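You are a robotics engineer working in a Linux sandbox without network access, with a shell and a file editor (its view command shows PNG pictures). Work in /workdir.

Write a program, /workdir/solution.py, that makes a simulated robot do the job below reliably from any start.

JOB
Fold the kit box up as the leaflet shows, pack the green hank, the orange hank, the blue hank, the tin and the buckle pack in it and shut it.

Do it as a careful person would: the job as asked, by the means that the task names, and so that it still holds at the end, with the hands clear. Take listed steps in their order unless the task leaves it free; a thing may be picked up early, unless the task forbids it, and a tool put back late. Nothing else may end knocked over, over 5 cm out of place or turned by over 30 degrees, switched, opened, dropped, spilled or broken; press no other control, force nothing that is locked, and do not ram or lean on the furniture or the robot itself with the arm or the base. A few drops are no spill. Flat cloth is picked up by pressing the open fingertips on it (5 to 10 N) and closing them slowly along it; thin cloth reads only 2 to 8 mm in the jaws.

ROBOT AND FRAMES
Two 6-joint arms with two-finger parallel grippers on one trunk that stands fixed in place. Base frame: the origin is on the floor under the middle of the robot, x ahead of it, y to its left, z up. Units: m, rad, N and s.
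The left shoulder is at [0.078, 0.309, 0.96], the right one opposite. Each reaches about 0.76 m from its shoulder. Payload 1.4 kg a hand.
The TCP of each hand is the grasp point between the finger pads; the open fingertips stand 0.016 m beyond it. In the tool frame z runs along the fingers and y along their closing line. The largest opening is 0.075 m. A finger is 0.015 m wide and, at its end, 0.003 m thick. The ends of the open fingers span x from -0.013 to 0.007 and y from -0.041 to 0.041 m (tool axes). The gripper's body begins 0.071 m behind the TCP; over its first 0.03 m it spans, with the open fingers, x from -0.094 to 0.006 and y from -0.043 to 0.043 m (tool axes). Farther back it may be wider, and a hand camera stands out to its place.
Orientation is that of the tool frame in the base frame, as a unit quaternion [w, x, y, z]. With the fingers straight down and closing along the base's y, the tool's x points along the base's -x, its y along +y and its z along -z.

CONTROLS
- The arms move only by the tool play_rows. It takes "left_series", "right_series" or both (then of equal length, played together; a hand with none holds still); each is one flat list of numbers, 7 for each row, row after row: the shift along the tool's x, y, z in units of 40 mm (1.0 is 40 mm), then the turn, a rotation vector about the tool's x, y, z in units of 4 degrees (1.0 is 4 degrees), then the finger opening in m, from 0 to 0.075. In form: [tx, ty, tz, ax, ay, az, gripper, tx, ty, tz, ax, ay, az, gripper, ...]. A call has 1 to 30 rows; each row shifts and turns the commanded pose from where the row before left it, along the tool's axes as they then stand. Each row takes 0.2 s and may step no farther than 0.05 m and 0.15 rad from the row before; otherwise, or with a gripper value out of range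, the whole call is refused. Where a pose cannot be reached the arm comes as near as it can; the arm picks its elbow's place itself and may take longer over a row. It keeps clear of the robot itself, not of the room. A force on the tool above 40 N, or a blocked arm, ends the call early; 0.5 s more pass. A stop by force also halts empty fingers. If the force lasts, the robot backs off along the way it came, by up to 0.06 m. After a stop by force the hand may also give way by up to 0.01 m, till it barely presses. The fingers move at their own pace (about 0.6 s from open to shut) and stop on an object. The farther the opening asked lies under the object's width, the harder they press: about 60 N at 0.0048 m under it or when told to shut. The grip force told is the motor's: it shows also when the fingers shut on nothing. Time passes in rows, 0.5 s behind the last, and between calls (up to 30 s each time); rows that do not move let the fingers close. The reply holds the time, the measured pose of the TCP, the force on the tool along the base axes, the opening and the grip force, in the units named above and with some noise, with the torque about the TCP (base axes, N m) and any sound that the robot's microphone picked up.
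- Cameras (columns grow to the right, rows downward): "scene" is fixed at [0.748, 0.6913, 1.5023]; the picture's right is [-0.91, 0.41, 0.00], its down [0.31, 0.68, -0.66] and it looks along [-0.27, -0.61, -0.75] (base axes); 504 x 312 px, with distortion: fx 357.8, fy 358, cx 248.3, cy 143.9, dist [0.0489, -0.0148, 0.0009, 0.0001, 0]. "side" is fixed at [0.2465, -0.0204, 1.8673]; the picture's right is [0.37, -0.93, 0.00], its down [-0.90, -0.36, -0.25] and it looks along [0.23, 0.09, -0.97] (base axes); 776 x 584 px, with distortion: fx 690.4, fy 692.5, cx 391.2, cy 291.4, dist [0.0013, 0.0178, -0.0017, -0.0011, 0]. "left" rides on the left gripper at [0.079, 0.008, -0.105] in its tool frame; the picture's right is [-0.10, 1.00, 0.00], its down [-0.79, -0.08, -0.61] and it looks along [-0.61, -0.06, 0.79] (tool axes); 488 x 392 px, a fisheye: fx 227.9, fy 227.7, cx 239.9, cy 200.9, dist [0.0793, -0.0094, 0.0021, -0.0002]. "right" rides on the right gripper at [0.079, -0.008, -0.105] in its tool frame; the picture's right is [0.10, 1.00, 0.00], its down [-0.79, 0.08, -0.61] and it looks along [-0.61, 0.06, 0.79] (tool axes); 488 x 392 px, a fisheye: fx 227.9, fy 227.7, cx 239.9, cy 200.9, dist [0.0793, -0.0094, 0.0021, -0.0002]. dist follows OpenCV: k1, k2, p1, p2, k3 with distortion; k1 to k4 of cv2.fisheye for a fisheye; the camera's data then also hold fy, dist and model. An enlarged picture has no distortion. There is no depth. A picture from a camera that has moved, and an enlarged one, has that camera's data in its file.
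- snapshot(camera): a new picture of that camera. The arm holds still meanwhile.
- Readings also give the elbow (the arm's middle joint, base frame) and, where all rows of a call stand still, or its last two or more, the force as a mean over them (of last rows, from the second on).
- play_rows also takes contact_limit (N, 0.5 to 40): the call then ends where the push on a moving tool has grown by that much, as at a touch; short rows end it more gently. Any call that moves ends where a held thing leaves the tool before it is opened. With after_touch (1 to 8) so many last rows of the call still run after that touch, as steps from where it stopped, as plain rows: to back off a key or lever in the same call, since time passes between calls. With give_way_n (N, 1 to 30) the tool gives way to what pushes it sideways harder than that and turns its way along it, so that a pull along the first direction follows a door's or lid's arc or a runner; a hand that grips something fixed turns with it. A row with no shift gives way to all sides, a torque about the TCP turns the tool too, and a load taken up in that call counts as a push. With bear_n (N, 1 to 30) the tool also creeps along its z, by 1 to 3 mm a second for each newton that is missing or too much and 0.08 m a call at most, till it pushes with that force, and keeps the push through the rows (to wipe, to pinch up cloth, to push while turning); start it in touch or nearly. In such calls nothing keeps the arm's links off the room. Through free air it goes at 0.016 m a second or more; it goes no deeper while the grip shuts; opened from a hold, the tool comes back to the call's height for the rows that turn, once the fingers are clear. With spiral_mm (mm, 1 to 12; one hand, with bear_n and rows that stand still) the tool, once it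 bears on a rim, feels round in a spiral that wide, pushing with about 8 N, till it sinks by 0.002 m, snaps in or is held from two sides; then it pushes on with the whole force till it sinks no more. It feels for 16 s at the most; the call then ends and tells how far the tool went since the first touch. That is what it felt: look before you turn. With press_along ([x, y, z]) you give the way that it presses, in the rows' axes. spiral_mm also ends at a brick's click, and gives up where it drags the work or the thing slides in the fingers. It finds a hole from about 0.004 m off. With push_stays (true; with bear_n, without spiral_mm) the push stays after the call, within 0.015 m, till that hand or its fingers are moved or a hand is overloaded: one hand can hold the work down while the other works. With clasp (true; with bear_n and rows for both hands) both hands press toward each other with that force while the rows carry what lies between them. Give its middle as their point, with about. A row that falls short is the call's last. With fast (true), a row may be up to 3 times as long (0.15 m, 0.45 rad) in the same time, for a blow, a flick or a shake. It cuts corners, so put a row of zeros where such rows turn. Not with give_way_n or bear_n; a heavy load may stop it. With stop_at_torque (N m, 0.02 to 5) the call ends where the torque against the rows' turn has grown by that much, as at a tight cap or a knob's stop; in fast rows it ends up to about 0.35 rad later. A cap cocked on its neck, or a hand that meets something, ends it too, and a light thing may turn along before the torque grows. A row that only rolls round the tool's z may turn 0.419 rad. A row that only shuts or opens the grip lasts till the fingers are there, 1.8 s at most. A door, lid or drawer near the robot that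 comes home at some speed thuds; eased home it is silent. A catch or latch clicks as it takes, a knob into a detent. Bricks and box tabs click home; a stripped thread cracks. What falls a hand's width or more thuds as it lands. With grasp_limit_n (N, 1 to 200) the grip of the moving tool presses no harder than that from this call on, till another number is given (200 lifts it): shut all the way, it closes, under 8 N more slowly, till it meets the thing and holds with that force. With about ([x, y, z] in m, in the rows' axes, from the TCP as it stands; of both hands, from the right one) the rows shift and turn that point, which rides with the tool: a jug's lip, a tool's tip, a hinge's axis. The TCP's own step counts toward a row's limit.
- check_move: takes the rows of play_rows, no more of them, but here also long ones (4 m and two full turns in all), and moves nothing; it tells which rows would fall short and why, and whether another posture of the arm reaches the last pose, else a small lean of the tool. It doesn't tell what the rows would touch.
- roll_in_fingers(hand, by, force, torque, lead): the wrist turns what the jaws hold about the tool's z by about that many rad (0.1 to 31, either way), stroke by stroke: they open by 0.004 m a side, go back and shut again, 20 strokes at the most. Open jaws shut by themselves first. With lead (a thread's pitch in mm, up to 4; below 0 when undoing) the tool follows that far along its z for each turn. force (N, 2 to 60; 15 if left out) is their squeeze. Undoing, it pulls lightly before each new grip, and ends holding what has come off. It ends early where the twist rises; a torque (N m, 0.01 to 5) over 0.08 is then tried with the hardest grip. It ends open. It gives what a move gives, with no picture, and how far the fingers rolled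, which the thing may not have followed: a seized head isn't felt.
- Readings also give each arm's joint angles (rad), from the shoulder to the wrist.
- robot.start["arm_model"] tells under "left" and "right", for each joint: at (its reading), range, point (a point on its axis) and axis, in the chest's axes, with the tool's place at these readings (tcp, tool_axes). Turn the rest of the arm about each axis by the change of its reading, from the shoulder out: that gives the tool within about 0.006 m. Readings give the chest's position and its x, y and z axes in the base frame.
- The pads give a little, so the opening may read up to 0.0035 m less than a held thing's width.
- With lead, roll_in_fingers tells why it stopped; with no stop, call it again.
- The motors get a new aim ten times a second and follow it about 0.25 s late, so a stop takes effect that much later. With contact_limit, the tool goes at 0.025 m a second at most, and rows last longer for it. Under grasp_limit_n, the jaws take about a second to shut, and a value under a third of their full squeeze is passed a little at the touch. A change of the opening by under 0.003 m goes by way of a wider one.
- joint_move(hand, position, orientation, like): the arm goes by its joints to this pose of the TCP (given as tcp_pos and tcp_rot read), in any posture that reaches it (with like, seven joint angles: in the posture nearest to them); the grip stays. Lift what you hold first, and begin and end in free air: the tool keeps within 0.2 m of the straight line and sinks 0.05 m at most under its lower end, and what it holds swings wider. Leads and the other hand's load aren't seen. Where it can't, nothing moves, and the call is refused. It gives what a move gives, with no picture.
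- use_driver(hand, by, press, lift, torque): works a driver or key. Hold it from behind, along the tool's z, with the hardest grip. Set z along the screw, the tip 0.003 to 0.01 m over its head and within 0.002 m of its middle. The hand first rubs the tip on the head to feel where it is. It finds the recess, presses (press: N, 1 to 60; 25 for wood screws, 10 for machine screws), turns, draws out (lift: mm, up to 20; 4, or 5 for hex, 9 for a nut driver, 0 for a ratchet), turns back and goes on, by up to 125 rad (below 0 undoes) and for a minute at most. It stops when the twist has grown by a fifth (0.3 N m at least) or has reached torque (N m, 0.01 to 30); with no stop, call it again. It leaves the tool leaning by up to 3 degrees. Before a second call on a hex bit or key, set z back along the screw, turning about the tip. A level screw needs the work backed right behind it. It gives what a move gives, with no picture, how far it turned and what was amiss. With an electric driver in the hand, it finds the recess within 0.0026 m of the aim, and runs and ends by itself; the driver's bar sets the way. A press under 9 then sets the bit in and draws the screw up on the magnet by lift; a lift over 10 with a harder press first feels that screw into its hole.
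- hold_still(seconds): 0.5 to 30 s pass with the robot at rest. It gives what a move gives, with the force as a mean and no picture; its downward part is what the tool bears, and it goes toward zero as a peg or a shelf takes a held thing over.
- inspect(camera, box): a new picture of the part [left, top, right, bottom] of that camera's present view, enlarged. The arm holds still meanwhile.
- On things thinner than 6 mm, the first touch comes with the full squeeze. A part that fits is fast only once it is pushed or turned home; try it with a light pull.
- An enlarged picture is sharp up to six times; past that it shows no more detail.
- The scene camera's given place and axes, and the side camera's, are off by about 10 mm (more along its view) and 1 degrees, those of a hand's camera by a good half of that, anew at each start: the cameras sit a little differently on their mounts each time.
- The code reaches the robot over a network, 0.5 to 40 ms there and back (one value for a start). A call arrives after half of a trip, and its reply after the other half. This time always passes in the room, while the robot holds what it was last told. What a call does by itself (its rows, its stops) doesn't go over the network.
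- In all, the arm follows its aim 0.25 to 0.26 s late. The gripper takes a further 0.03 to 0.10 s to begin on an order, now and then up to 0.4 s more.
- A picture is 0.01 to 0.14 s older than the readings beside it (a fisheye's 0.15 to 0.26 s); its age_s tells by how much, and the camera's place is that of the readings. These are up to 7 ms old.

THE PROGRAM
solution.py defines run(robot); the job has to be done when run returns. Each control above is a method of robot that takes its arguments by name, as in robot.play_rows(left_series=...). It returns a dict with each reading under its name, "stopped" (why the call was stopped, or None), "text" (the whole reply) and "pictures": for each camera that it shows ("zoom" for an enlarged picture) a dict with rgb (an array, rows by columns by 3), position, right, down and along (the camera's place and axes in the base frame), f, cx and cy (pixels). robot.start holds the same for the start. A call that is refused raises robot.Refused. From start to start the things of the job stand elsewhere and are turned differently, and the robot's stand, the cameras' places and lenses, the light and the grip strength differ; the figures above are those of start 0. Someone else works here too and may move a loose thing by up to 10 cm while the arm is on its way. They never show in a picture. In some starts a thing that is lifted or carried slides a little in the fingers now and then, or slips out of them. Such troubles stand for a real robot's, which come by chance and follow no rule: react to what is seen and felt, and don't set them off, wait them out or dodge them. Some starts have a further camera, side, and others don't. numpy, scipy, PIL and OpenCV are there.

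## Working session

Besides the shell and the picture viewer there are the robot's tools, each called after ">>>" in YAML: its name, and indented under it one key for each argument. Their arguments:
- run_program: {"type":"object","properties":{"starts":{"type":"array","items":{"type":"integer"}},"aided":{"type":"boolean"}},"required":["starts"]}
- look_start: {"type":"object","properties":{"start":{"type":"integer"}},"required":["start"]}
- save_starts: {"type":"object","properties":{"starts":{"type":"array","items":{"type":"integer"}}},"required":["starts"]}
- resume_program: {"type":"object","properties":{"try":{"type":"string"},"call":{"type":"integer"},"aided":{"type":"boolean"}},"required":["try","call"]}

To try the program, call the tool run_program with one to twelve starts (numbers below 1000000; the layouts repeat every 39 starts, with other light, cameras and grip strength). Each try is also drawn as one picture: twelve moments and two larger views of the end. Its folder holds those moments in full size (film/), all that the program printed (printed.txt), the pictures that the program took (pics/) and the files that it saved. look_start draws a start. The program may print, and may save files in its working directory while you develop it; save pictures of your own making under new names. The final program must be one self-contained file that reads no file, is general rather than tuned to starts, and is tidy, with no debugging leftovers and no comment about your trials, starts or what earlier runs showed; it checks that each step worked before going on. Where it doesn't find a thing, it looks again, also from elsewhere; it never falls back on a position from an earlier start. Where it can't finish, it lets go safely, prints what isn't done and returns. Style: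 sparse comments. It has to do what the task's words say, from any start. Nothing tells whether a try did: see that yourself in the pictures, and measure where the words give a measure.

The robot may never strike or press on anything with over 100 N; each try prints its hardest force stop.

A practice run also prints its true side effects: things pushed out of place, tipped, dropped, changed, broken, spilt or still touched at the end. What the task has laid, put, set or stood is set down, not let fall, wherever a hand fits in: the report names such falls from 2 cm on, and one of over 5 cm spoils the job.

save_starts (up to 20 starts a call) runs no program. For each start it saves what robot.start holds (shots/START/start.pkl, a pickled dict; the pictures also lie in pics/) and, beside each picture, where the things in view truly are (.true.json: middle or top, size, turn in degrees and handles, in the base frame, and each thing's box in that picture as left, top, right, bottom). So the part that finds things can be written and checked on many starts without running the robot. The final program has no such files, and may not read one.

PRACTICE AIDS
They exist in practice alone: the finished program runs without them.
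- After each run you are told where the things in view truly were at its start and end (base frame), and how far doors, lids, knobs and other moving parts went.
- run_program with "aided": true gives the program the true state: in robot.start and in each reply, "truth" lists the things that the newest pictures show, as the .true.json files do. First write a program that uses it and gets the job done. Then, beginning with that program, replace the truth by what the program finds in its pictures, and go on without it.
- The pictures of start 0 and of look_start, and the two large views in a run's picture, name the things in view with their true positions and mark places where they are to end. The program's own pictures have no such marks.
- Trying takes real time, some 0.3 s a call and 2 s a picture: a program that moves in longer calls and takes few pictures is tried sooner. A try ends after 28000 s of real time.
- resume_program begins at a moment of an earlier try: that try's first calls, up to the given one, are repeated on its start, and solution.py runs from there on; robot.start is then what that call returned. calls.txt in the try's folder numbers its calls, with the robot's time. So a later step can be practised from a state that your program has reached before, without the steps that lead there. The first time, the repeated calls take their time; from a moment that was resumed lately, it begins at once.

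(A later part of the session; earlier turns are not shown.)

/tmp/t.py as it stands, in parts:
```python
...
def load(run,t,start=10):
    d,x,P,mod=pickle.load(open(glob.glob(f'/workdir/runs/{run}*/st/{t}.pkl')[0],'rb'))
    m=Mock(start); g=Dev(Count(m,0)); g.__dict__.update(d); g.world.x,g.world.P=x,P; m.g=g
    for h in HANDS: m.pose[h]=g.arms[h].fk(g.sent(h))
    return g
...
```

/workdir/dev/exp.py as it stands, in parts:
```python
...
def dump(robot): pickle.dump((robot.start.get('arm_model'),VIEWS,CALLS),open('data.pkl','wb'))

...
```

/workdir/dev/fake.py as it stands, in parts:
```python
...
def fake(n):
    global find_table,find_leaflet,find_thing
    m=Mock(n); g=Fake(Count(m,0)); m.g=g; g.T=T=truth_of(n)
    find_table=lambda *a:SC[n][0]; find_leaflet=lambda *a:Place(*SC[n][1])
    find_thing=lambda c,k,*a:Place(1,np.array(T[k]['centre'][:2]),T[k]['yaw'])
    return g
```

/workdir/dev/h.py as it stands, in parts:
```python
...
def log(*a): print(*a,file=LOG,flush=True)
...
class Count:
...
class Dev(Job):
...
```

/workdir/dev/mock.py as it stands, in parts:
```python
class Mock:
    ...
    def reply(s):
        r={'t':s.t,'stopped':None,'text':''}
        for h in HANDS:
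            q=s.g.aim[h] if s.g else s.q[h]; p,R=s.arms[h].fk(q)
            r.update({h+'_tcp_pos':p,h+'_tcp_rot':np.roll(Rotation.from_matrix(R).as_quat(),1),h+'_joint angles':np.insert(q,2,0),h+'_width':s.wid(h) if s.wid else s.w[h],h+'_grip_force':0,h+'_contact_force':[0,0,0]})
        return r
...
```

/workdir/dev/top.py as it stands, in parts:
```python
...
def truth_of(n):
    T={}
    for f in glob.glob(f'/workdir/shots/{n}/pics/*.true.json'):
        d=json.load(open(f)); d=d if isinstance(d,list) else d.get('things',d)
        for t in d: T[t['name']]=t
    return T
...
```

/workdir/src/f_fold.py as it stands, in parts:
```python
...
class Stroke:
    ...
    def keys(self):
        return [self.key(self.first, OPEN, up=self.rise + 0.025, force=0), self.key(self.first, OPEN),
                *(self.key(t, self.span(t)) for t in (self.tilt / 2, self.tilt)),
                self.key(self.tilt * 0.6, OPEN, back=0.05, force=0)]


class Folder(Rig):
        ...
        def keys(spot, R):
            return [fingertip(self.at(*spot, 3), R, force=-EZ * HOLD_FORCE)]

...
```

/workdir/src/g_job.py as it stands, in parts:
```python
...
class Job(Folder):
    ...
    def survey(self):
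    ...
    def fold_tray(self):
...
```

```bash
cd /workdir; cat src/g_job.py dev/h.py dev/fake.py dev/dry.py dev/mock.py dev/lg.sh dev/last.py solution.py
```

```text
# Views of the table for the left hand, mirrored for the right: place, turn inward, pitch and roll.
SURVEY = [((0.33, 0.32, 0.98), 0, 0, 0), ((0.41, 0.28, 1.0), 10, 38, 0), ((0.38, 0.2, 0.98), 40, 8, 0)]
SECOND_SURVEY = [((0.27, 0.3, 0.93), -20, 0, 0), ((0.44, 0.3, 0.96), -15, 22, 0), ((0.36, 0.16, 1.0), 10, 20, 0)]
CLOSE_VIEWS = [((0.46, 0.17, 0.86), 0, 28, 17), ((0.42, 0.16, 0.84), 75, 6, -17)]
SIDES, WINGS = ("left side", "right side"), ("left wing", "right wing")
EARS = [f"{side} {end} ear" for end in ("front", "back") for side in ("left", "right")]
DRAG_FORCE, DRAG_PULL = 12, 7


def lump(name, place, floor=0.0):
    return turn(EZ, place.yaw), np.r_[place.xy, TABLE + floor + THINGS[name][2] / 2], THINGS[name] / 2


class Job(Folder):
    def __init__(self, robot):
        super().__init__(robot)
        self.table, self.leaflet, self.home, self.things = WORKTOP, [], None, {}

    def tour(self, stations, shift=np.zeros(3)):
        """Pictures from both hands at these stations."""
        views = []
        for place, yaw, pitch, roll in stations:
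            goals = {h: Key(np.array(place) * [1, s, 1] + shift,
                            turn(EZ, -s * yaw) @ expm(rad([s * roll, -pitch, 0])) @ DOWN, OPEN)
                     for h, s in zip(HANDS, (1, -1))}
            try:
                self.go(goals)
            except Trouble:
                pass
            views += [self.view(h) for h in HANDS]
        return views

    def cameras(self, views):
        return [self.world.camera(view)[0] for view in views]

    def locate_box(self, views, yaws):
        """Finds the box anywhere on the table; tells whether the pictures bear it out."""
        world, results = self.world, []
        places = find_card(self.cameras(views), world.angles(), yaws)
        turned = [place for place in places if abs(wrap(rad(place.yaw - places[0].yaw))) > 2]
        start = world.x, world.P
        for place in places[:1] + turned[:1]:
            world.x, world.P = start[0].copy(), start[1].copy()
            world.put([*place.xy, rad(place.yaw)], 0.02, 4)
            results.append((np.mean([world.fit(view) for view in views]), world.x, world.P))
        matched, *state = max(results, key=lambda result: result[0])
        world.x, world.P = state if matched > 0.55 else start
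        self.seen(views[-1], matched)
        return matched > 0.55

    def survey(self):
        views = []
        for stations in (SURVEY, SECOND_SURVEY):
            new = self.tour(stations)
            for view in new:
                self.world.see_fingertips(view)
            views += new
            if self.locate_box(views, range(0, 360, 4)):
                break
        else:
            raise Trouble("the box was not found")
        cameras = self.cameras(views)
        self.table = find_table(cameras, self.world.places())
        foot = find_leaflet(cameras, self.table, self.world.places())
        self.leaflet = [board(foot)] if foot.score > 0.25 else []
        (_, right), (_, left) = self.table
        self.furniture = self.leaflet + [(np.eye(3), np.array([0.5, y, 0]), np.array([1, 0.5, height])) for y, height in
                                         ((right - 0.5, 2), (left + 0.51, TABLE + 0.15), (left + 0.58, TABLE + 0.3))]
        for name in THINGS:
            self.spot(name, cameras, self.table + [(0, 0.02), (0, -0.02)])
        self.home = self.best_place()
        log("table", self.table.ravel(), "leaflet", foot, "home", self.home, self.things)

    def spot(self, name, cameras, bounds, floor=0.0):
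        """Looks for a thing within these bounds, and notes its place."""
        hiding = self.leaflet + [block for other_name, block in self.loose.items() if name == "tin" != other_name]
        place = find_thing(cameras, name, bounds, hiding, floor)
        if place.score > 0.45:
            self.things[name], self.loose[name] = place, lump(name, place, floor)
        return place.score > 0.45

    def best_place(self):
        """Where the blank is best folded: in reach of both arms, on the table and clear of the rest."""
        now = self.world.place()
        straight = np.pi * round(now[2] / np.pi)
        outline = np.vstack([rim[::3, :2] for rim in RIMS.values()])

        def gap(blocks, places):
            points = np.array([outline @ expm(EZ * yaw)[:2, :2].T + (x, y) for x, y, yaw in places])
            return gaps(blocks, np.insert(points, 2, TABLE + CARD, 2), 0)

        def awkward(place):
            miss = (place - [0.41, -0.04 * np.cos(straight), straight]) / [0.03, 0.05, rad(10)]
            return miss @ miss + max(0, self.table[0, 0] + 0.112 - place[0]) / 0.002

        best = np.inf, now
        grid = itertools.product(np.arange(0.33, 0.465, 0.005), np.arange(-0.12, 0.125, 0.02), rad(np.arange(-12, 13, 3)))
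        for place in sorted(np.array(list(grid)) + [0, 0, straight], key=awkward):
            if awkward(place) > best[0]:
                break
            cost = awkward(place) + max(0, 0.03 - gap(self.leaflet, [place])[0]) / 0.001
            if cost < best[0]:
                near = gap(self.loose.values(), np.linspace(now, place, 6)[1:])
                cost += max(0, 0.005 - near.min()) / 0.006 + max(0, 0.035 - near[-1]) / 0.025
                best = min(best, (cost, place), key=lambda entry: entry[0])
        return best[1]

    def drag(self, goal):
        """Both hands press on the card, on the base and on the lid, and slide it to a place."""
        now = self.world.place()

        def keys(spot, R):
            points = [expm(EZ * yaw) @ mm([*spot, 3]) + (x, y, TABLE) for x, y, yaw in np.linspace(now, goal, 4)]
            way = unit(points[-1] - points[0]) * DRAG_PULL
            return [fingertip(p, R, force=way * pull - EZ * DRAG_FORCE)
                    for p, pull in zip(points[:1] + points + points[-1:], (0, 1, 1, 1, 1, 0))]

        def plans(hand, y):
            spots = [(x, y) for x in (0, -50, 50)
                     if min(key.p[0] for key in keys((x, y), DOWN)) > self.table[0, 0] + 0.03]
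            return [Plan(lean / 30 + abs(spot[0]) / 100 + abs(R[0, 1]), hand, partial(keys, spot, R))
                    for spot in spots for lean, R in STANCES]

        front, rear = HANDS[::-1] if np.cos(now[2]) > 0 else HANDS
        both = [self.choose(plans(hand, y), self.blocks(), "the card") for hand, y in ((front, -15), (rear, 215))]
        self.go({plan.hand: raised(plan.keys()[0], 0.07) for plan in both})
        for plan in both:
            self.look(plan.hand)
        now = self.world.place()
        paths = {plan.hand: plan.keys() for plan in both}
        self.together({h: [raised(path[0], 0.008), raised(path[0], 0), path[0]] for h, path in paths.items()}, 0.12)
        before = [self.tip(h)[:2] @ [1, 1j] for h in HANDS]
        self.together({h: path[1:] for h, path in paths.items()}, 0.07)
        after = [self.tip(h)[:2] @ [1, 1j] for h in HANDS]
        self.trace("dragged", None)
        spin = np.angle(np.diff(after) / np.diff(before))[0]
        middle = np.mean(after) + (now[:2] @ [1, 1j] - np.mean(before)) * np.exp(1j * spin)
        self.world.put([middle.real, middle.imag, now[2] + spin], 0.012, 3)
        resting = {h: Key(*self.pose(h)) for h in HANDS}
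        self.together({h: [key, raised(key, 0.09)] for h, key in resting.items()}, 0.15)
        for h in HANDS:
            self.look(h)

    def together(self, paths, speed):
        """Both hands pass their keys at the same times."""
        rows = {h: self.line(h, keys, speed) for h, keys in paths.items()}
        count = max(map(len, rows.values()))
        for h, own in rows.items():
            at = np.linspace(0, len(own), count + 1)[1:]
            known = np.array([np.r_[q, push] for q, _, push in [(self.aim[h], 0, self.push[h])] + own])
            mixed = np.array([np.interp(at, range(len(known)), column) for column in known.T]).T
            rows[h] = [(row[:6], own[-1][1], row[6:]) for row in [*mixed, mixed[-1], mixed[-1]]]
        self.play(rows)

    def astray_by(self):
        """How far the box is from its working place; 1 is as near as dragging gets it."""
        return (abs(self.world.place() - self.home) / (0.009, 0.025, rad(4))).max()

    def centre(self, slack):
        if self.astray_by() > slack:
            self.lift_hands()
            for _ in range(3):
                self.drag(self.home)
                if self.astray_by() <= 1:
                    break

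    def lift_hands(self):
        for hand in HANDS:
            if self.push[hand].any():
                self.let_go(hand)

    def recover(self):
        """Frees both hands and finds the box anew."""
        for hand in sorted(HANDS, key=lambda h: (h not in self.astray, self.push[h].any())):
            try:
                if hand in self.astray or self.push[hand].any():
                    self.withdraw(hand)
            except Trouble:
                pass
        for name, angle in self.world.angles().items():
            self.world.unsettle(name, 8 if angle > 5 else 2)
        yaws = deg(self.world.place()[2]) + np.arange(-60, 61, 4)
        if not any(self.locate_box(self.tour(stations), yaws) for stations in (SURVEY[::2], SECOND_SURVEY)):
            raise Lost("the box was not found again")

    def achieve(self, what, done, act, tries, slack=2.5):
        """Repeats a step until the box shows that it is done."""
        self.shunned = []
        for _ in range(tries):
            if done():
                return
            before, self.chosen = np.array(list(self.world.angles().values())), []
            try:
                self.centre(slack)
                act()
            except Trouble as why:
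                log("TROUBLE", what, why)
                self.recover()
            if (list(self.world.angles().values()) - before).max() < 8:
                self.shunned += self.chosen
        if not done():
            raise Trouble(f"could not {what}")

    def calibrate(self):
        x, y, yaw = self.world.place()
        for view in self.tour(CLOSE_VIEWS, np.array([min(0, x - 0.41), y + 0.07 * np.cos(yaw), 0])):
            self.world.see_fingertips(view)
            self.seen(view, self.world.fit(view))

    def raise_wall(self, name, enough, fold_to, hold):
        folds = []

        def act():
            if self.angle(name) < 20:
                return self.lift_edge(name)
            self.overfold(name, fold_to, hold * (1 + len(folds)))
            folds.append(fold_to)

        self.achieve(f"raise the {name}", lambda: self.angle(name) > enough - 4 * len(folds), act, 9)

    def fold_ear(self, name):
        self.achieve(f"fold the {name} in", lambda: self.angle(name) > 86,
                     lambda: (self.twist_ear if self.angle(name) < 18 else self.sweep_ear)(name), 6)

    def fold_tray(self):
        self.achieve("lay the blank straight", lambda: self.astray_by() <= 1.3, self.calibrate, 3, 1)
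        self.calibrate()
        self.trace("KEEP placed", None)
        self.achieve("bend the inner wall", lambda: self.angle("wall top") + self.angle("inner wall") > 26,
                     partial(self.lift_edge, "wall top"), 7)
        self.trace("KEEP bent", None)
        for name in SIDES[::-1 if np.cos(self.home[2]) > 0 else 1]:
            self.raise_wall(name, 88, 174, 25)
            self.trace("KEEP side", None)
        for name in EARS:
            self.fold_ear(name)
            self.trace("KEEP ear", None)
        self.achieve("raise the front wall", lambda: self.angle("front wall") > 24, self.lift_front, 4)
        self.trace("KEEP lifted", None)
# development harness: logging, checkpoints
import sys,os,pickle,glob,time
exec(open('/workdir/dev/lib.py').read())
LOG=open('log.txt','a') if 'runs' in os.getcwd() else sys.stdout
def log(*a): print(*a,file=LOG,flush=True)
def save(path,rgb): cv2.imwrite(path,np.ascontiguousarray(rgb[...,::-1]))
def draw(c,places,k=1,col=(0,255,0)):
    im=cv2.resize(c['rgb'],None,fx=k,fy=k,interpolation=cv2.INTER_CUBIC)
    for n,(R,t) in places.items():
        P=np.c_[PANELS[n].outline,np.full(len(PANELS[n].outline),CARD/2)]@R.T+t
        Q=np.concatenate([np.linspace(a,b,8) for a,b in zip(P,np.roll(P,-1,0))])
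        u=(project(c,Q)+.5)*k-.5
        cv2.polylines(im,[np.round(u*16).clip(-1e6,1e6).astype(np.int32)],True,col,1,cv2.LINE_AA,4)
    return im
def truth(g):
    T=g.reply.get('truth') or []
    return {t['name'][8:]:round(t['now']) for t in T if 'now' in t and t['name'].startswith('kit') and abs(t['now'])>.6},[(*t['centre'][:2],t['yaw'],t['tilt']) for t in T if t['name']=='kit box']
f1=lambda v:' '.join('%.0f'%x for x in v)
def state(g,tag,hs=HANDS):
    R0,t0=g.world.frame(); out=['%.0f'%g.reply['t'],tag]; o=np.array([0,0,TIP])
    for h in hs:
        p,R=g.pose(h); a,B=g.world.tool(h,g.aim[h])
        out+=[h[0].upper(),'tip',f1(R0.T@(p+R@o-t0)*1e3),'| miss',f1(R0.T@(a+B@o-p-R@o)*1e3),'| F',f1(R0.T@np.array(g.reply[h+'_contact_force'])),'| w %.1f g %.0f'%(g.opening(h)*1e3,g.reply[h+'_grip_force'])]
    if os.path.exists('/workdir/JE'): out+=['je',deg(g.sent(hs[0])-g.q[hs[0]]).round(1)]
    out+=[l for l in g.reply['text'].split('\n') if not l.startswith(('left','right','chest','t:'))]
    if 'truth' in g.reply: out+=truth(g)
    log(*out)
def keep(g,tag=''):
    os.makedirs('st',exist_ok=True); d={k:v for k,v in g.__dict__.items() if k not in('robot','world','arms','reply')}
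    pickle.dump((d,g.world.x,g.world.P,g.robot.start.get('arm_model')),open('st/%.1f.pkl'%g.reply['t'],'wb')); log('keep',tag,'t',g.reply['t'],'call',getattr(g.robot,'n','?'))
class Count:
    def __init__(s,robot,n): s.robot=robot; s.start=robot.start; s.Refused=robot.Refused; s.n=n; s.t=robot.start['t']
    def __getattr__(s,name):
        f=getattr(s.robot,name)
        def call(**k):
            r=f(**k); s.n+=1; return r
        return call
def resume(robot,run,cls,n=0):
    f=min(glob.glob(f'/workdir/runs/{run}*/st/*.pkl'),key=lambda x:abs(float(os.path.basename(x)[:-4])-robot.start['t'])); log('from',f,robot.start['t'])
    d,x,P,m=pickle.load(open(f,'rb')); robot.start['arm_model']=m; robot.start.setdefault('chest position',[0,0,.96])
    g=cls(Count(robot,n)); g.__dict__.update(d); g.world.x,g.world.P=x,P; return g
NS=[0]
def show(g,v,k=1):
    NS[0]+=1; os.makedirs('my',exist_ok=True); save('my/%03d.png'%NS[0],draw(g.world.camera(v)[0],g.world.places(),k))
    pickle.dump((v,g.world.x,g.world.P,g.reply.get('truth')),open('my/%03d.pkl'%NS[0],'wb'))
def peek(g,at,half=50,cam='side'):
    c=pickle.load(open('/workdir/shots/%d/start.pkl'%int(os.getcwd().split('start')[-1].split('_')[0]),'rb'))['pictures'][cam]; R0,t0=g.world.frame()
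    u=project(c,R0@mm(at)+t0); H,W=c['rgb'].shape[:2]; hy=half*H/W; x=np.clip(u[0],half,W-half); y=np.clip(u[1],hy,H-hy)
    z=g.robot.inspect(camera=cam,box=[int(x-half),int(y-hy),int(x+half),int(y+hy)])['pictures']['zoom']
    NS[0]+=1; os.makedirs('my',exist_ok=True); save('my/%03d.png'%NS[0],z['rgb'])
class Dev(Job):
    def seen(s,v,m): show(s,v); log('  look',NS[0],v['hand'],'%.2f'%m,{k:round(a) for k,a in s.world.angles().items() if abs(a)>1},s.world.x[BOX:BOX+3]*[1e3,1e3,57.3])
    def trace(s,tag,h,*a):
        if a and isinstance(a[0],Stroke): k=a[0]; log('  stroke',k.name,'flip',k.flip,'lean',k.lean,'tilt',k.tilt,'along',k.along,'pin %.1f shut %.1f'%(k.pin*1e3,k.shut*1e3))
        if tag.startswith('KEEP'):
            if 'truth' in s.robot.start: full(s,tag)
            return keep(s,tag)
        state(s,tag,[h] if h else HANDS)
def calib(g,b):
    w=g.world; w.x[BOX:BOX+3]=b
    for k,(p,yaw,pitch,roll) in enumerate([([.36,.2,.95],35,0,0),([.46,.17,.86],0,28,17),([.42,.16,.84],75,6,-17)]):
        g.go({h:Key(np.array(p)*[1,sg,1]+[0,.03,0],turn(EZ,-sg*yaw)@expm(rad([sg*roll,-pitch,0]))@DOWN,OPEN) for h,sg in zip(HANDS,(1,-1))})
        for h in HANDS:
            v=g.view(h); w.see_fingertips(v); g.seen(v,w.fit(v))
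def zoomhand(g,h,box=(150,120,330,260)):
    z=g.robot.inspect(camera=h,box=list(box))['pictures']['zoom']; NS[0]+=1; os.makedirs('my',exist_ok=True); save('my/%03d.png'%NS[0],z['rgb'])
def spy(g,h,c,at,half=40):
    R0,t0=g.world.frame(); u=project(c,R0@mm(at)+t0); x=np.clip(u[0],half,488-half); y=np.clip(u[1],half*.7,392-half*.7); zoomhand(g,h,[int(x-half),int(y-half*.7),int(x+half),int(y+half*.7)])
def bk(g,tip,z,y,w=0.,F=(0,0,0)):
    R0,t0=g.world.frame(); return fingertip(R0@mm(tip)+t0,R0@axes(np.array(z,float),np.array(y,float)),w,R0@np.array(F,float))
class Null:
    def __init__(s,r): s.start=r.start; s.Refused=r.Refused
    def __getattr__(s,n): return lambda **k:{**s.start,'stopped':None,'text':''}
def full(g,tag,cam='side'):
    r=g.robot.snapshot(camera=cam); NS[0]+=1; os.makedirs('my',exist_ok=True); save('my/%03d.png'%NS[0],r['pictures'][cam]['rgb'])
    if 'truth' in r: g.reply['truth']=r['truth']
    state(g,tag)
# dry run of the whole job on a layout, with perfect perception
import sys,os
exec(open('/workdir/dev/top.py').read()); exec(open('/workdir/dev/mock.py').read())
os.makedirs('/tmp/dry',exist_ok=True); os.chdir('/tmp/dry')
World.fit=lambda *a,**k:1; World.see_fingertips=lambda *a:None; show=lambda *a,**k:None; keep=lambda *a:None
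SC=pickle.load(open('/workdir/dev/scenes.pkl','rb')) if os.path.exists('/workdir/dev/scenes.pkl') else {}
class Fake(Dev):
    def seen(s,*a): pass
    def trace(s,tag,h,*a):
        if a and isinstance(a[0],Stroke): k=a[0]; log('  stroke',h,k.name,'flip',k.flip,'lean',k.lean,'tilt',k.tilt,'along',k.along)
        if tag.startswith('KEEP'): log(tag,'%.0f'%s.reply['t'])
    def locate_box(s,*a):
        if s.home is None: b=s.T['kit box']; s.world.put([*b['centre'][:2],rad(b['yaw'])],0,0)
        return True
def fake(n):
    global find_table,find_leaflet,find_thing
    m=Mock(n); g=Fake(Count(m,0)); m.g=g; g.T=T=truth_of(n)
    find_table=lambda *a:SC[n][0]; find_leaflet=lambda *a:Place(*SC[n][1])
    find_thing=lambda c,k,*a:Place(1,np.array(T[k]['centre'][:2]),T[k]['yaw'])
    return g
import sys,os
exec(open('/workdir/solution.py').read()); exec(open('/workdir/dev/mock.py').read())
os.makedirs('/tmp/dry',exist_ok=True); os.chdir('/tmp/dry')
World.fit=lambda *a,**k:100; World.see_fingertips=lambda *a:None; full=lambda g,t,*a:state(g,t); show=peek=spy=zoomhand=lambda *a,**k:None
if len(sys.argv)>2:
    def resume(robot,run,cls,n=0):
        d,x,P,mod=pickle.load(open(glob.glob(f'/workdir/runs/{run}*/st/{sys.argv[2]}.pkl')[0],'rb'))
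        g=cls(Count(robot,n)); g.__dict__.update(d); g.world.x,g.world.P=x,P; robot.g=g
        for h in HANDS: robot.pose[h]=g.arms[h].fk(g.sent(h))
        return g
m=Mock(int(sys.argv[1])); t=time.time(); run(m); print('t',m.t,'calls',m.n,'cpu',time.time()-t)
class Mock:
    class Refused(Exception): pass
    def __init__(s,n):
        s.start=pickle.load(open(f'/workdir/shots/{n}/start.pkl','rb')); s.t=0; s.n=0
        s.arms={h:Arm(s.start['arm_model'][h],np.array(s.start['chest position'])) for h in HANDS}
        s.q={h:np.array(s.start[h+'_joint angles'])[JOINTS] for h in HANDS}; s.w={h:OPEN for h in HANDS}; s.pose={}; s.g=None; s.wid=None
        for h in HANDS:
            s.pose[h]=np.array(s.start[h+'_tcp_pos']),Rotation.from_quat(np.roll(s.start[h+'_tcp_rot'],-1)).as_matrix()
    def reply(s):
        r={'t':s.t,'stopped':None,'text':''}
        for h in HANDS:
            q=s.g.aim[h] if s.g else s.q[h]; p,R=s.arms[h].fk(q)
            r.update({h+'_tcp_pos':p,h+'_tcp_rot':np.roll(Rotation.from_matrix(R).as_quat(),1),h+'_joint angles':np.insert(q,2,0),h+'_width':s.wid(h) if s.wid else s.w[h],h+'_grip_force':0,h+'_contact_force':[0,0,0]})
        return r
    def play_rows(s,**k):
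        s.n+=1
        for h in HANDS:
            if h+'_series' not in k: continue
            rows=np.reshape(k[h+'_series'],(-1,7)); assert len(rows)<=30; f=3 if k.get('fast') else 1
            for r in rows:
                assert norm(r[:3])*.04<=.05*f and norm(r[3:6])*rad(4)<=.15*f and 0<=r[6]<=.075,r
                p,R=s.pose[h]; s.pose[h]=p+R@r[:3]*.04,R@expm(r[3:6]*rad(4)); s.w[h]=r[6]
                q,room=s.arms[h].ik(*s.pose[h]); s.q[h]=q[0]; L=s.arms[h].limits
                if (q<L[:,0]-.01).any() or (q>L[:,1]+.01).any(): print('LIMIT',h,q)
        s.t+=.5+.2*len(rows); return s.reply()
    def hold_still(s,seconds): s.t+=seconds; return s.reply()
    def snapshot(s,camera):
        c=dict(s.start['pictures'][camera]); c['rgb']=c['rgb']*0; return {**s.reply(),'pictures':{camera:c}}
    def check_move(s,**k): return {'text':'every row is in reach'}
    def joint_move(s,hand,position,orientation,like=None):
        s.pose[hand]=np.array(position),Rotation.from_quat(np.roll(orientation,-1)).as_matrix(); s.t+=1; return s.reply()
#!/bin/bash
# compact log of the last (or given) run; X = regex of creases to drop
d=$(ls -d /workdir/runs/$1* | tail -1); echo $d
grep -v "${V:-  look}" $d/log.txt | sed "s/'//g; s/right /R/g; s/left /L/g; s/front /f/g; s/back /b/g; s/[A-Za-z ]*: -\?1[,}] \?//g" | sed -E "s/[A-Za-z ]*(${X:-zzz}): -?[0-9]+,? ?//g" | cut -c1-${W:-250}
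import sys,glob,os; sys.path.insert(0,'/workdir/dev')
from base import *
a=sys.argv[1:]; d=sorted(glob.glob('/workdir/runs/'+os.environ.get('R','')+'*'))[-1]; print(d)
if os.path.exists(d+'/log.txt') and not os.environ.get('Q'): print(open(d+'/log.txt').read()[-7000:])
f=sorted(glob.glob(d+'/my/*.png'))
if a: f=eval('f[%s]'%a[0])
if os.path.exists('/workdir/pics/a.png'): os.remove('/workdir/pics/a.png')
if f: sheet([cv2.imread(x)[...,::-1] for x in f],int(a[1]) if len(a)>1 else 4,'/workdir/pics/a.png',float(a[2]) if len(a)>2 else 1)
exec(open('/workdir/dev/h.py').read())
class D(Dev):
    def heel(s,x,flip,lean,width,force,z=57):
        R=s.across(s.at(0,0,0),90,flip,lean,0).R; off=R@mm([-94,0,-87]); B=s.world.frame()[0]
        return fingertip(s.at(x+(B.T@off)[0]*1e3,-78,z),R,width/1e3,-EZ*force,off)
    def roll(s):
        def keys(x,flip,lean,slope): return s.roll_keys(x,flip,lean,slope)+[s.heel(x,flip,24,10,22)]
        plans=[Plan(0,'right',partial(keys,-55,1,lean,slope)) for lean in (0,15) for slope in (55,65)]
        spots = [(x, y) for y in (25, 45, 65) for x in (0, -45, 45)]
        plan=s.assisted(plans,s.blocks(*FRONT),spots,'front'); hand,K=plan.hand,plan.keys()[:-1]; log(plan.keys.args); x,flip,lean,_=plan.keys.args
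        s.move(hand,K[1:],.06,grasp_limit_n=200); s.trace('roll',hand)
        pinch=partial(s.pinch_key,x,flip,lean)
        s.move(hand,[pinch(45,10),pinch(30,8),pinch(0,8)],rest=5); s.trace('pinch',hand)
        keep(s)
        for w,F,rest in ((26,10,3),(0,12,5),(18,16,3),(0,20,5)):
            s.move(hand,[s.heel(x,flip,24,w,F)],rest=rest); s.trace('heel %d %d'%(w,F),hand)
        full(s,'pic','scene'); keep(s)
        for w,F in ((12,22),(12,28)):
            s.move(hand,[s.heel(x,flip,24,w,F)],rest=5); s.trace('heel %d %d'%(w,F),hand)
        s.move(hand,[s.heel(x,flip,24,25,0),s.heel(x,flip,24,25,0,120)],rest=3); s.trace('off',hand)
def run(robot):
    g=resume(robot,'039',D,149)
    try: g.roll()
    except Trouble as e: log(e)
```

```bash
cd /workdir; cat dev/top.py dev/lib.py; python3 - <<'E'
exec(open('/workdir/dev/top.py').read())
SC=pickle.load(open('/workdir/dev/scenes.pkl','rb'))
for n in range(39):
    b=truth_of(n)['kit box']
    print(n, np.round(SC[n][0].ravel(),3), np.round(SC[n][1][0],2), np.round(SC[n][1][1],3), SC[n][1][2], '| box', np.round(b['centre'][:2],3), round(b['yaw']))
print(truth_of(0).keys())
E
```

```text
import sys,json
exec(open('/workdir/dev/h.py').read())
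def truth_of(n):
    T={}
    for f in glob.glob(f'/workdir/shots/{n}/pics/*.true.json'):
        d=json.load(open(f)); d=d if isinstance(d,list) else d.get('things',d)
        for t in d: T[t['name']]=t
    return T
def start_of(n): return pickle.load(open(f'/workdir/shots/{n}/start.pkl','rb'))
def ortho(c,z=TABLE,res=.004):
    X,Y=np.meshgrid(np.arange(.95,.05,-res),np.arange(.75,-.75,-res),indexing='ij'); P=np.stack([X,Y,X*0+z],-1)
    u=project(c,P); u[(P-c['position'])@c['along']<.02]=-9; return sample(c['rgb'],u)
def sheet(ims,cols,path,labels=None):
    H=max(i.shape[0] for i in ims); W=max(i.shape[1] for i in ims); S=np.full((H*((len(ims)+cols-1)//cols),W*cols,3),255,np.uint8)
    for k,i in enumerate(ims):
        S[k//cols*H:k//cols*H+i.shape[0],k%cols*W:k%cols*W+i.shape[1]]=i; cv2.putText(S,str(labels[k] if labels else k),(k%cols*W+3,k//cols*H+14),0,.5,(255,0,0),1)
    save(path,S)
import glob
for _f in sorted(glob.glob('/workdir/src/*.py')): exec(compile(open(_f).read(),_f,'exec'))
np.set_printoptions(precision=3, suppress=True, linewidth=200)
0 [ 0.295 -0.525  0.9    0.468] 0.61 [ 0.738 -0.099] -2 | box [ 0.477 -0.028] 5
1 [ 0.283 -0.42   0.9    0.573] 0.5 [0.918 0.162] -8 | box [0.514 0.044] 19
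2 [ 0.307 -0.534  0.9    0.465] 0.78 [0.75  0.012] -6 | box [ 0.495 -0.026] -14
3 [ 0.283 -0.567  0.9    0.45 ] 0.44 [ 0.753 -0.078] 6 | box [ 0.449 -0.044] 2
4 [ 0.295 -0.42   0.9    0.582] 0.47 [ 0.729 -0.012] 18 | box [0.457 0.024] 27
5 [ 0.295 -0.447  0.9    0.564] 0.71 [0.765 0.009] -8 | box [ 0.456 -0.006] 32
6 [ 0.169 -0.711  0.9    0.45 ] 0.59 [0.786 0.231] -10 | box [0.299 0.002] 163
7 [ 0.193 -0.711  0.9    0.582] 0.55 [ 0.624 -0.003] 12 | box [0.377 0.021] 31
8 [ 0.253 -0.48   0.9    0.549] 0.74 [0.702 0.117] 0 | box [ 0.455 -0.059] 10
9 [ 0.298 -0.546  0.9    0.45 ] 0.6 [ 0.711 -0.039] 2 | box [ 0.47  -0.099] -16
10 [ 0.199 -0.528  0.9    0.474] 0.63 [0.645 0.045] 4 | box [ 0.41  -0.068] 4
11 [ 0.241 -0.483  0.9    0.522] 0.56 [ 0.678 -0.069] 10 | box [0.423 0.011] -23
12 [ 0.169 -0.579  0.9    0.708] 0.64 [ 0.774 -0.045] -14 | box [ 0.45  -0.138] 12
13 [ 0.253 -0.534  0.9    0.459] 0.39 [0.891 0.249] 16 | box [0.393 0.072] -176
14 [ 0.259 -0.711  0.9    0.51 ] 0.67 [ 0.684 -0.075] 8 | box [0.416 0.004] 27
15 [ 0.268 -0.537  0.9    0.465] 0.49 [0.906 0.201] 6 | box [ 0.386 -0.069] -8
16 [ 0.259 -0.564  0.9    0.483] 0.7 [ 0.69  -0.159] -2 | box [ 0.4   -0.119] 26
17 [ 0.169 -0.537  0.9    0.468] 0.38 [ 0.621 -0.123] 2 | box [ 0.358 -0.15 ] 8
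18 [ 0.295 -0.468  0.9    0.528] 0.5 [ 0.741 -0.021] -4 | box [ 0.473 -0.064] -26
19 [ 0.268 -0.711  0.9    0.465] 0.32 [0.939 0.132] 8 | box [ 0.396 -0.032] -20
20 [ 0.313 -0.423  0.9    0.579] 0.61 [ 0.795 -0.036] 8 | box [0.45  0.006] 27
21 [ 0.247 -0.486  0.9    0.507] 0.43 [0.744 0.009] -20 | box [ 0.457 -0.035] -8
22 [ 0.247 -0.501  0.9    0.504] 0.64 [0.681 0.03 ] 14 | box [ 0.399 -0.056] 18
23 [ 0.202 -0.516  0.9    0.474] 0.5 [0.771 0.06 ] -12 | box [ 0.397 -0.071] -26
24 [ 0.169 -0.528  0.9    0.471] 0.58 [ 0.609 -0.018] 12 | box [ 0.303 -0.057] -21
25 [ 0.289 -0.537  0.9    0.48 ] 0.7 [0.723 0.084] 0 | box [ 0.495 -0.087] 22
26 [ 0.187 -0.453  0.9    0.543] 0.44 [0.51  0.225] 10 | box [0.31  0.036] 9
27 [ 0.25  -0.711  0.9    0.474] 0.73 [ 0.726 -0.117] 2 | box [0.458 0.003] 13
28 [ 0.295 -0.579  0.9    0.426] 0.63 [ 0.681 -0.084] 4 | box [ 0.461 -0.102] 17
29 [ 0.301 -0.711  0.9    0.57 ] 0.77 [0.762 0.102] -8 | box [0.449 0.023] 6
30 [ 0.181 -0.486  0.9    0.522] 0.49 [0.759 0.306] 14 | box [ 0.362 -0.04 ] -28
31 [ 0.169 -0.525  0.9    0.474] 0.57 [ 0.666 -0.045] -2 | box [ 0.352 -0.062] -13
32 [ 0.349 -0.528  0.9    0.465] 0.68 [ 0.705 -0.138] -12 | box [0.503 0.058] -178
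33 [ 0.289 -0.483  0.9    0.513] 0.52 [0.696 0.072] -10 | box [ 0.486 -0.071] -19
34 [ 0.247 -0.477  0.9    0.525] 0.64 [0.696 0.102] 6 | box [ 0.402 -0.013] 18
35 [ 0.223 -0.435  0.9    0.708] 0.36 [0.963 0.246] 2 | box [0.361 0.077] -14
36 [ 0.247 -0.489  0.9    0.513] 0.46 [ 0.717 -0.003] -6 | box [0.485 0.112] 144
37 [ 0.169 -0.429  0.9    0.678] 0.35 [0.867 0.15 ] 2 | box [0.303 0.04 ] -12
38 [ 0.235 -0.495  0.9    0.498] 0.59 [ 0.672 -0.021] 8 | box [ 0.445 -0.008] -4
dict_keys(['kit box', 'green hank', 'kit box inside', 'orange hank', 'blue hank', 'tin', 'buckle pack', 'cord end fuser plug', 'charging pad plug', 'kit box left front ear', 'cord end fuser cord', 'kit box lid flap', 'kit box left side', 'kit box left lid wing', 'kit box wall top', 'kit box front wall'])
```

```bash
cd /workdir; python3 - <<'E'
import pickle,numpy as np
SC=pickle.load(open('/workdir/dev/scenes.pkl','rb'))
H={1:((0.292,-0.429,0.576),(0.747,0.192,-6)),5:((0.298,-0.426,0.579),(0.774,0.039,-8)),6:((0.169,-0.525,0.477),(0.573,0.099,-10)),18:((0.295,-0.498,0.507),(0.753,-0.048,-4)),24:((0.169,-0.54,0.462),(0.615,-0.036,12)),25:((0.283,-0.531,0.468),(0.72,0.087,0)),32:((0.34,-0.543,0.459),(0.708,-0.15,-14)),36:((0.256,-0.471,0.534),(0.744,0.021,-4)),37:((0.169,-0.435,0.57),(0.54,-0.012,2))}
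for n in range(39):
    T,L=SC[n]; T=T.copy(); L=list(L)
    if n in H:
        (f,r,l),(x,y,a)=H[n]; T=np.array([[f,r],[.9,l]]); L=[.7,np.array([x,y]),a]
    else:
        if T[0,1]<-.7: T[0,1]=T[1,1]-1.0
        if T[1,1]>.65: T[1,1]=T[0,1]+1.0
        if n in (13,15,19,23,26,30,35): L=[.6,np.array([T[0,0]+.43,0.]),0]
    SC[n]=(T,tuple(L))
pickle.dump(SC,open('/workdir/dev/scenes.pkl','wb'))
E
cat > /tmp/d1.py <<'E'
import sys
exec(open('/workdir/dev/fake.py').read())
for n in map(int,sys.argv[1:]):
    t=time.time(); g=fake(n); print('=====',n)
    try: g.survey(); g.fold_tray()
    except Trouble as e: print('FAILED',e)
    print('t',g.reply['t'],'calls',g.robot.n,'cpu',time.time()-t)
E
timeout 550 python3 /tmp/d1.py 10 2>&1 | cut -c1-220 | tail -70
```

```text
===== 10
table [ 0.199 -0.528  0.9    0.474] leaflet Place(score=np.float32(0.62681353), xy=array([0.645, 0.045]), yaw=np.int64(4)) home [ 0.41 -0.04  0.  ] {'green hank': Place(score=1, xy=array([ 0.61 , -0.254]), yaw=169.0), 'o
KEEP placed 9
  stroke right wall top flip -1 lean 0 tilt 34 along 0
  stroke right wall top flip -1 lean 0 tilt 48 along 0
KEEP bent 32
  stroke right right side flip 1 lean 0 tilt 34 along -1
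overfold right side right 0.9135672300309127 -1
KEEP side 59
  stroke left left side flip -1 lean 0 tilt 27 along 1
  stroke left left side flip -1 lean 20 tilt 41 along 0
overfold left side right 0.38283863351599684 -1
KEEP side 97
left front ear right (-1, 0, 0)
left front ear right (1, 0, 0)
KEEP ear 118
right front ear right (-1, 0, -10)
right front ear right (-1, 0, 0)
KEEP ear 142
left back ear left (1, 0, 0)
left back ear left (-1, 0, 0)
KEEP ear 167
right back ear left (1, 35, 0)
right back ear left (1, 0, -20)
KEEP ear 192
lift right (0, 1, 0, 52)
KEEP lifted 208
t 207.89999999999995 calls 123 cpu 13.443951845169067
```

```bash
cd /workdir; cat > /tmp/d1.py <<'E'
import sys
exec(open('/workdir/dev/fake.py').read())
for n in map(int,sys.argv[1:]):
    LOG=open('/tmp/dry/%d.log'%n,'w')
    t=time.time(); g=fake(n); res='ok'
    try: g.survey(); g.fold_tray()
    except Trouble as e: res='FAILED '+str(e)
    LOG.close(); L=open('/tmp/dry/%d.log'%n).read()
    print(n,res,'home',g.home*[1e3,1e3,57.3],'t %.0f'%g.reply['t'],'cpu %.0f'%(time.time()-t),'limit',L.count('LIMIT'),sorted(set(l[8:] for l in L.split('\n') if l.startswith('TROUBLE'))),flush=True)
E
export OMP_NUM_THREADS=1 OPENBLAS_NUM_THREADS=1
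(timeout 570 python3 /tmp/d1.py $(seq 0 2 38) > /tmp/o1 2>&1 &  timeout 570 python3 /tmp/d1.py $(seq 1 2 38) > /tmp/o2 2>&1; wait); cat /tmp/o1 /tmp/o2 | sort -n | cut -c1-260
```

```text
0 ok home [410. -40.   0.] t 210 cpu 13 limit 0 []
1 ok home [410.   0.   0.] t 211 cpu 14 limit 0 []
2 ok home [420. -40.   0.] t 211 cpu 14 limit 0 []
3 ok home [410. -60.   0.] t 214 cpu 15 limit 0 []
4 ok home [410.   0.   0.] t 210 cpu 14 limit 0 []
5 ok home [410. -20.   0.] t 205 cpu 12 limit 0 []
6 ok home [370.     40.    168.012] t 207 cpu 13 limit 0 []
7 ok home [420.   0.   3.] t 210 cpu 13 limit 0 []
8 ok home [400. -40.   3.] t 209 cpu 14 limit 0 []
9 ok home [410. -40.   0.] t 211 cpu 14 limit 0 []
10 ok home [410. -40.   0.] t 208 cpu 12 limit 0 []
11 ok home [410.   0.   0.] t 211 cpu 12 limit 0 []
12 ok home [405. -40.   6.] t 209 cpu 12 limit 0 []
13 ok home [ 400.      60.    -183.013] t 222 cpu 13 limit 0 []
14 ok home [410. -20.   0.] t 205 cpu 11 limit 0 []
15 ok home [415. -60.  -3.] t 214 cpu 12 limit 0 []
16 ok home [410. -40.   0.] t 211 cpu 13 limit 0 []
17 ok home [410. -80.   3.] t 212 cpu 11 limit 0 []
18 ok home [410. -80.  -3.] t 211 cpu 12 limit 0 []
19 ok home [410. -60.  -3.] t 210 cpu 12 limit 0 []
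20 ok home [425.  20.   0.] t 210 cpu 11 limit 0 []
21 ok home [415. -40.   0.] t 210 cpu 11 limit 0 []
22 ok home [405. -80.   3.] t 224 cpu 12 limit 0 []
23 ok home [415. -60.  -3.] t 214 cpu 11 limit 0 []
24 ok home [410. -40.   3.] t 209 cpu 11 limit 0 []
25 ok home [405. -40.   0.] t 215 cpu 12 limit 0 []
26 ok home [405.   0.   0.] t 209 cpu 13 limit 0 []
27 ok home [410. -20.  -3.] t 210 cpu 12 limit 0 []
28 ok home [410. -80.   3.] t 213 cpu 11 limit 0 []
29 ok home [415.   0.   0.] t 209 cpu 11 limit 0 []
30 ok home [420. -60.  -3.] t 215 cpu 11 limit 0 []
31 ok home [405. -40.   0.] t 215 cpu 12 limit 0 []
32 FAILED could not raise the left side home [ 455.      20.    -189.014] t 77 cpu 3 limit 0 ['raise the left side no way to reach the left side']
33 ok home [410. -40.   0.] t 211 cpu 12 limit 0 []
34 ok home [410. -60.   0.] t 215 cpu 12 limit 0 []
35 ok home [415.  20.   3.] t 206 cpu 11 limit 0 []
36 ok home [415.     80.    186.014] t 207 cpu 10 limit 0 []
37 FAILED could not raise the left side home [350.   0.   3.] t 106 cpu 7 limit 0 ['raise the left side no way to reach the left side']
38 ok home [410. -40.   0.] t 210 cpu 11 limit 0 []
```

```bash
cd /workdir; cat > solution.py <<'E'
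exec(open('/workdir/dev/h.py').read())
def run(robot):
    g=Dev(Count(robot,0))
    try:
        g.survey(); g.fold_tray()
    except Trouble as e: log('FAILED',e)
E
```

```text
(no output)
```

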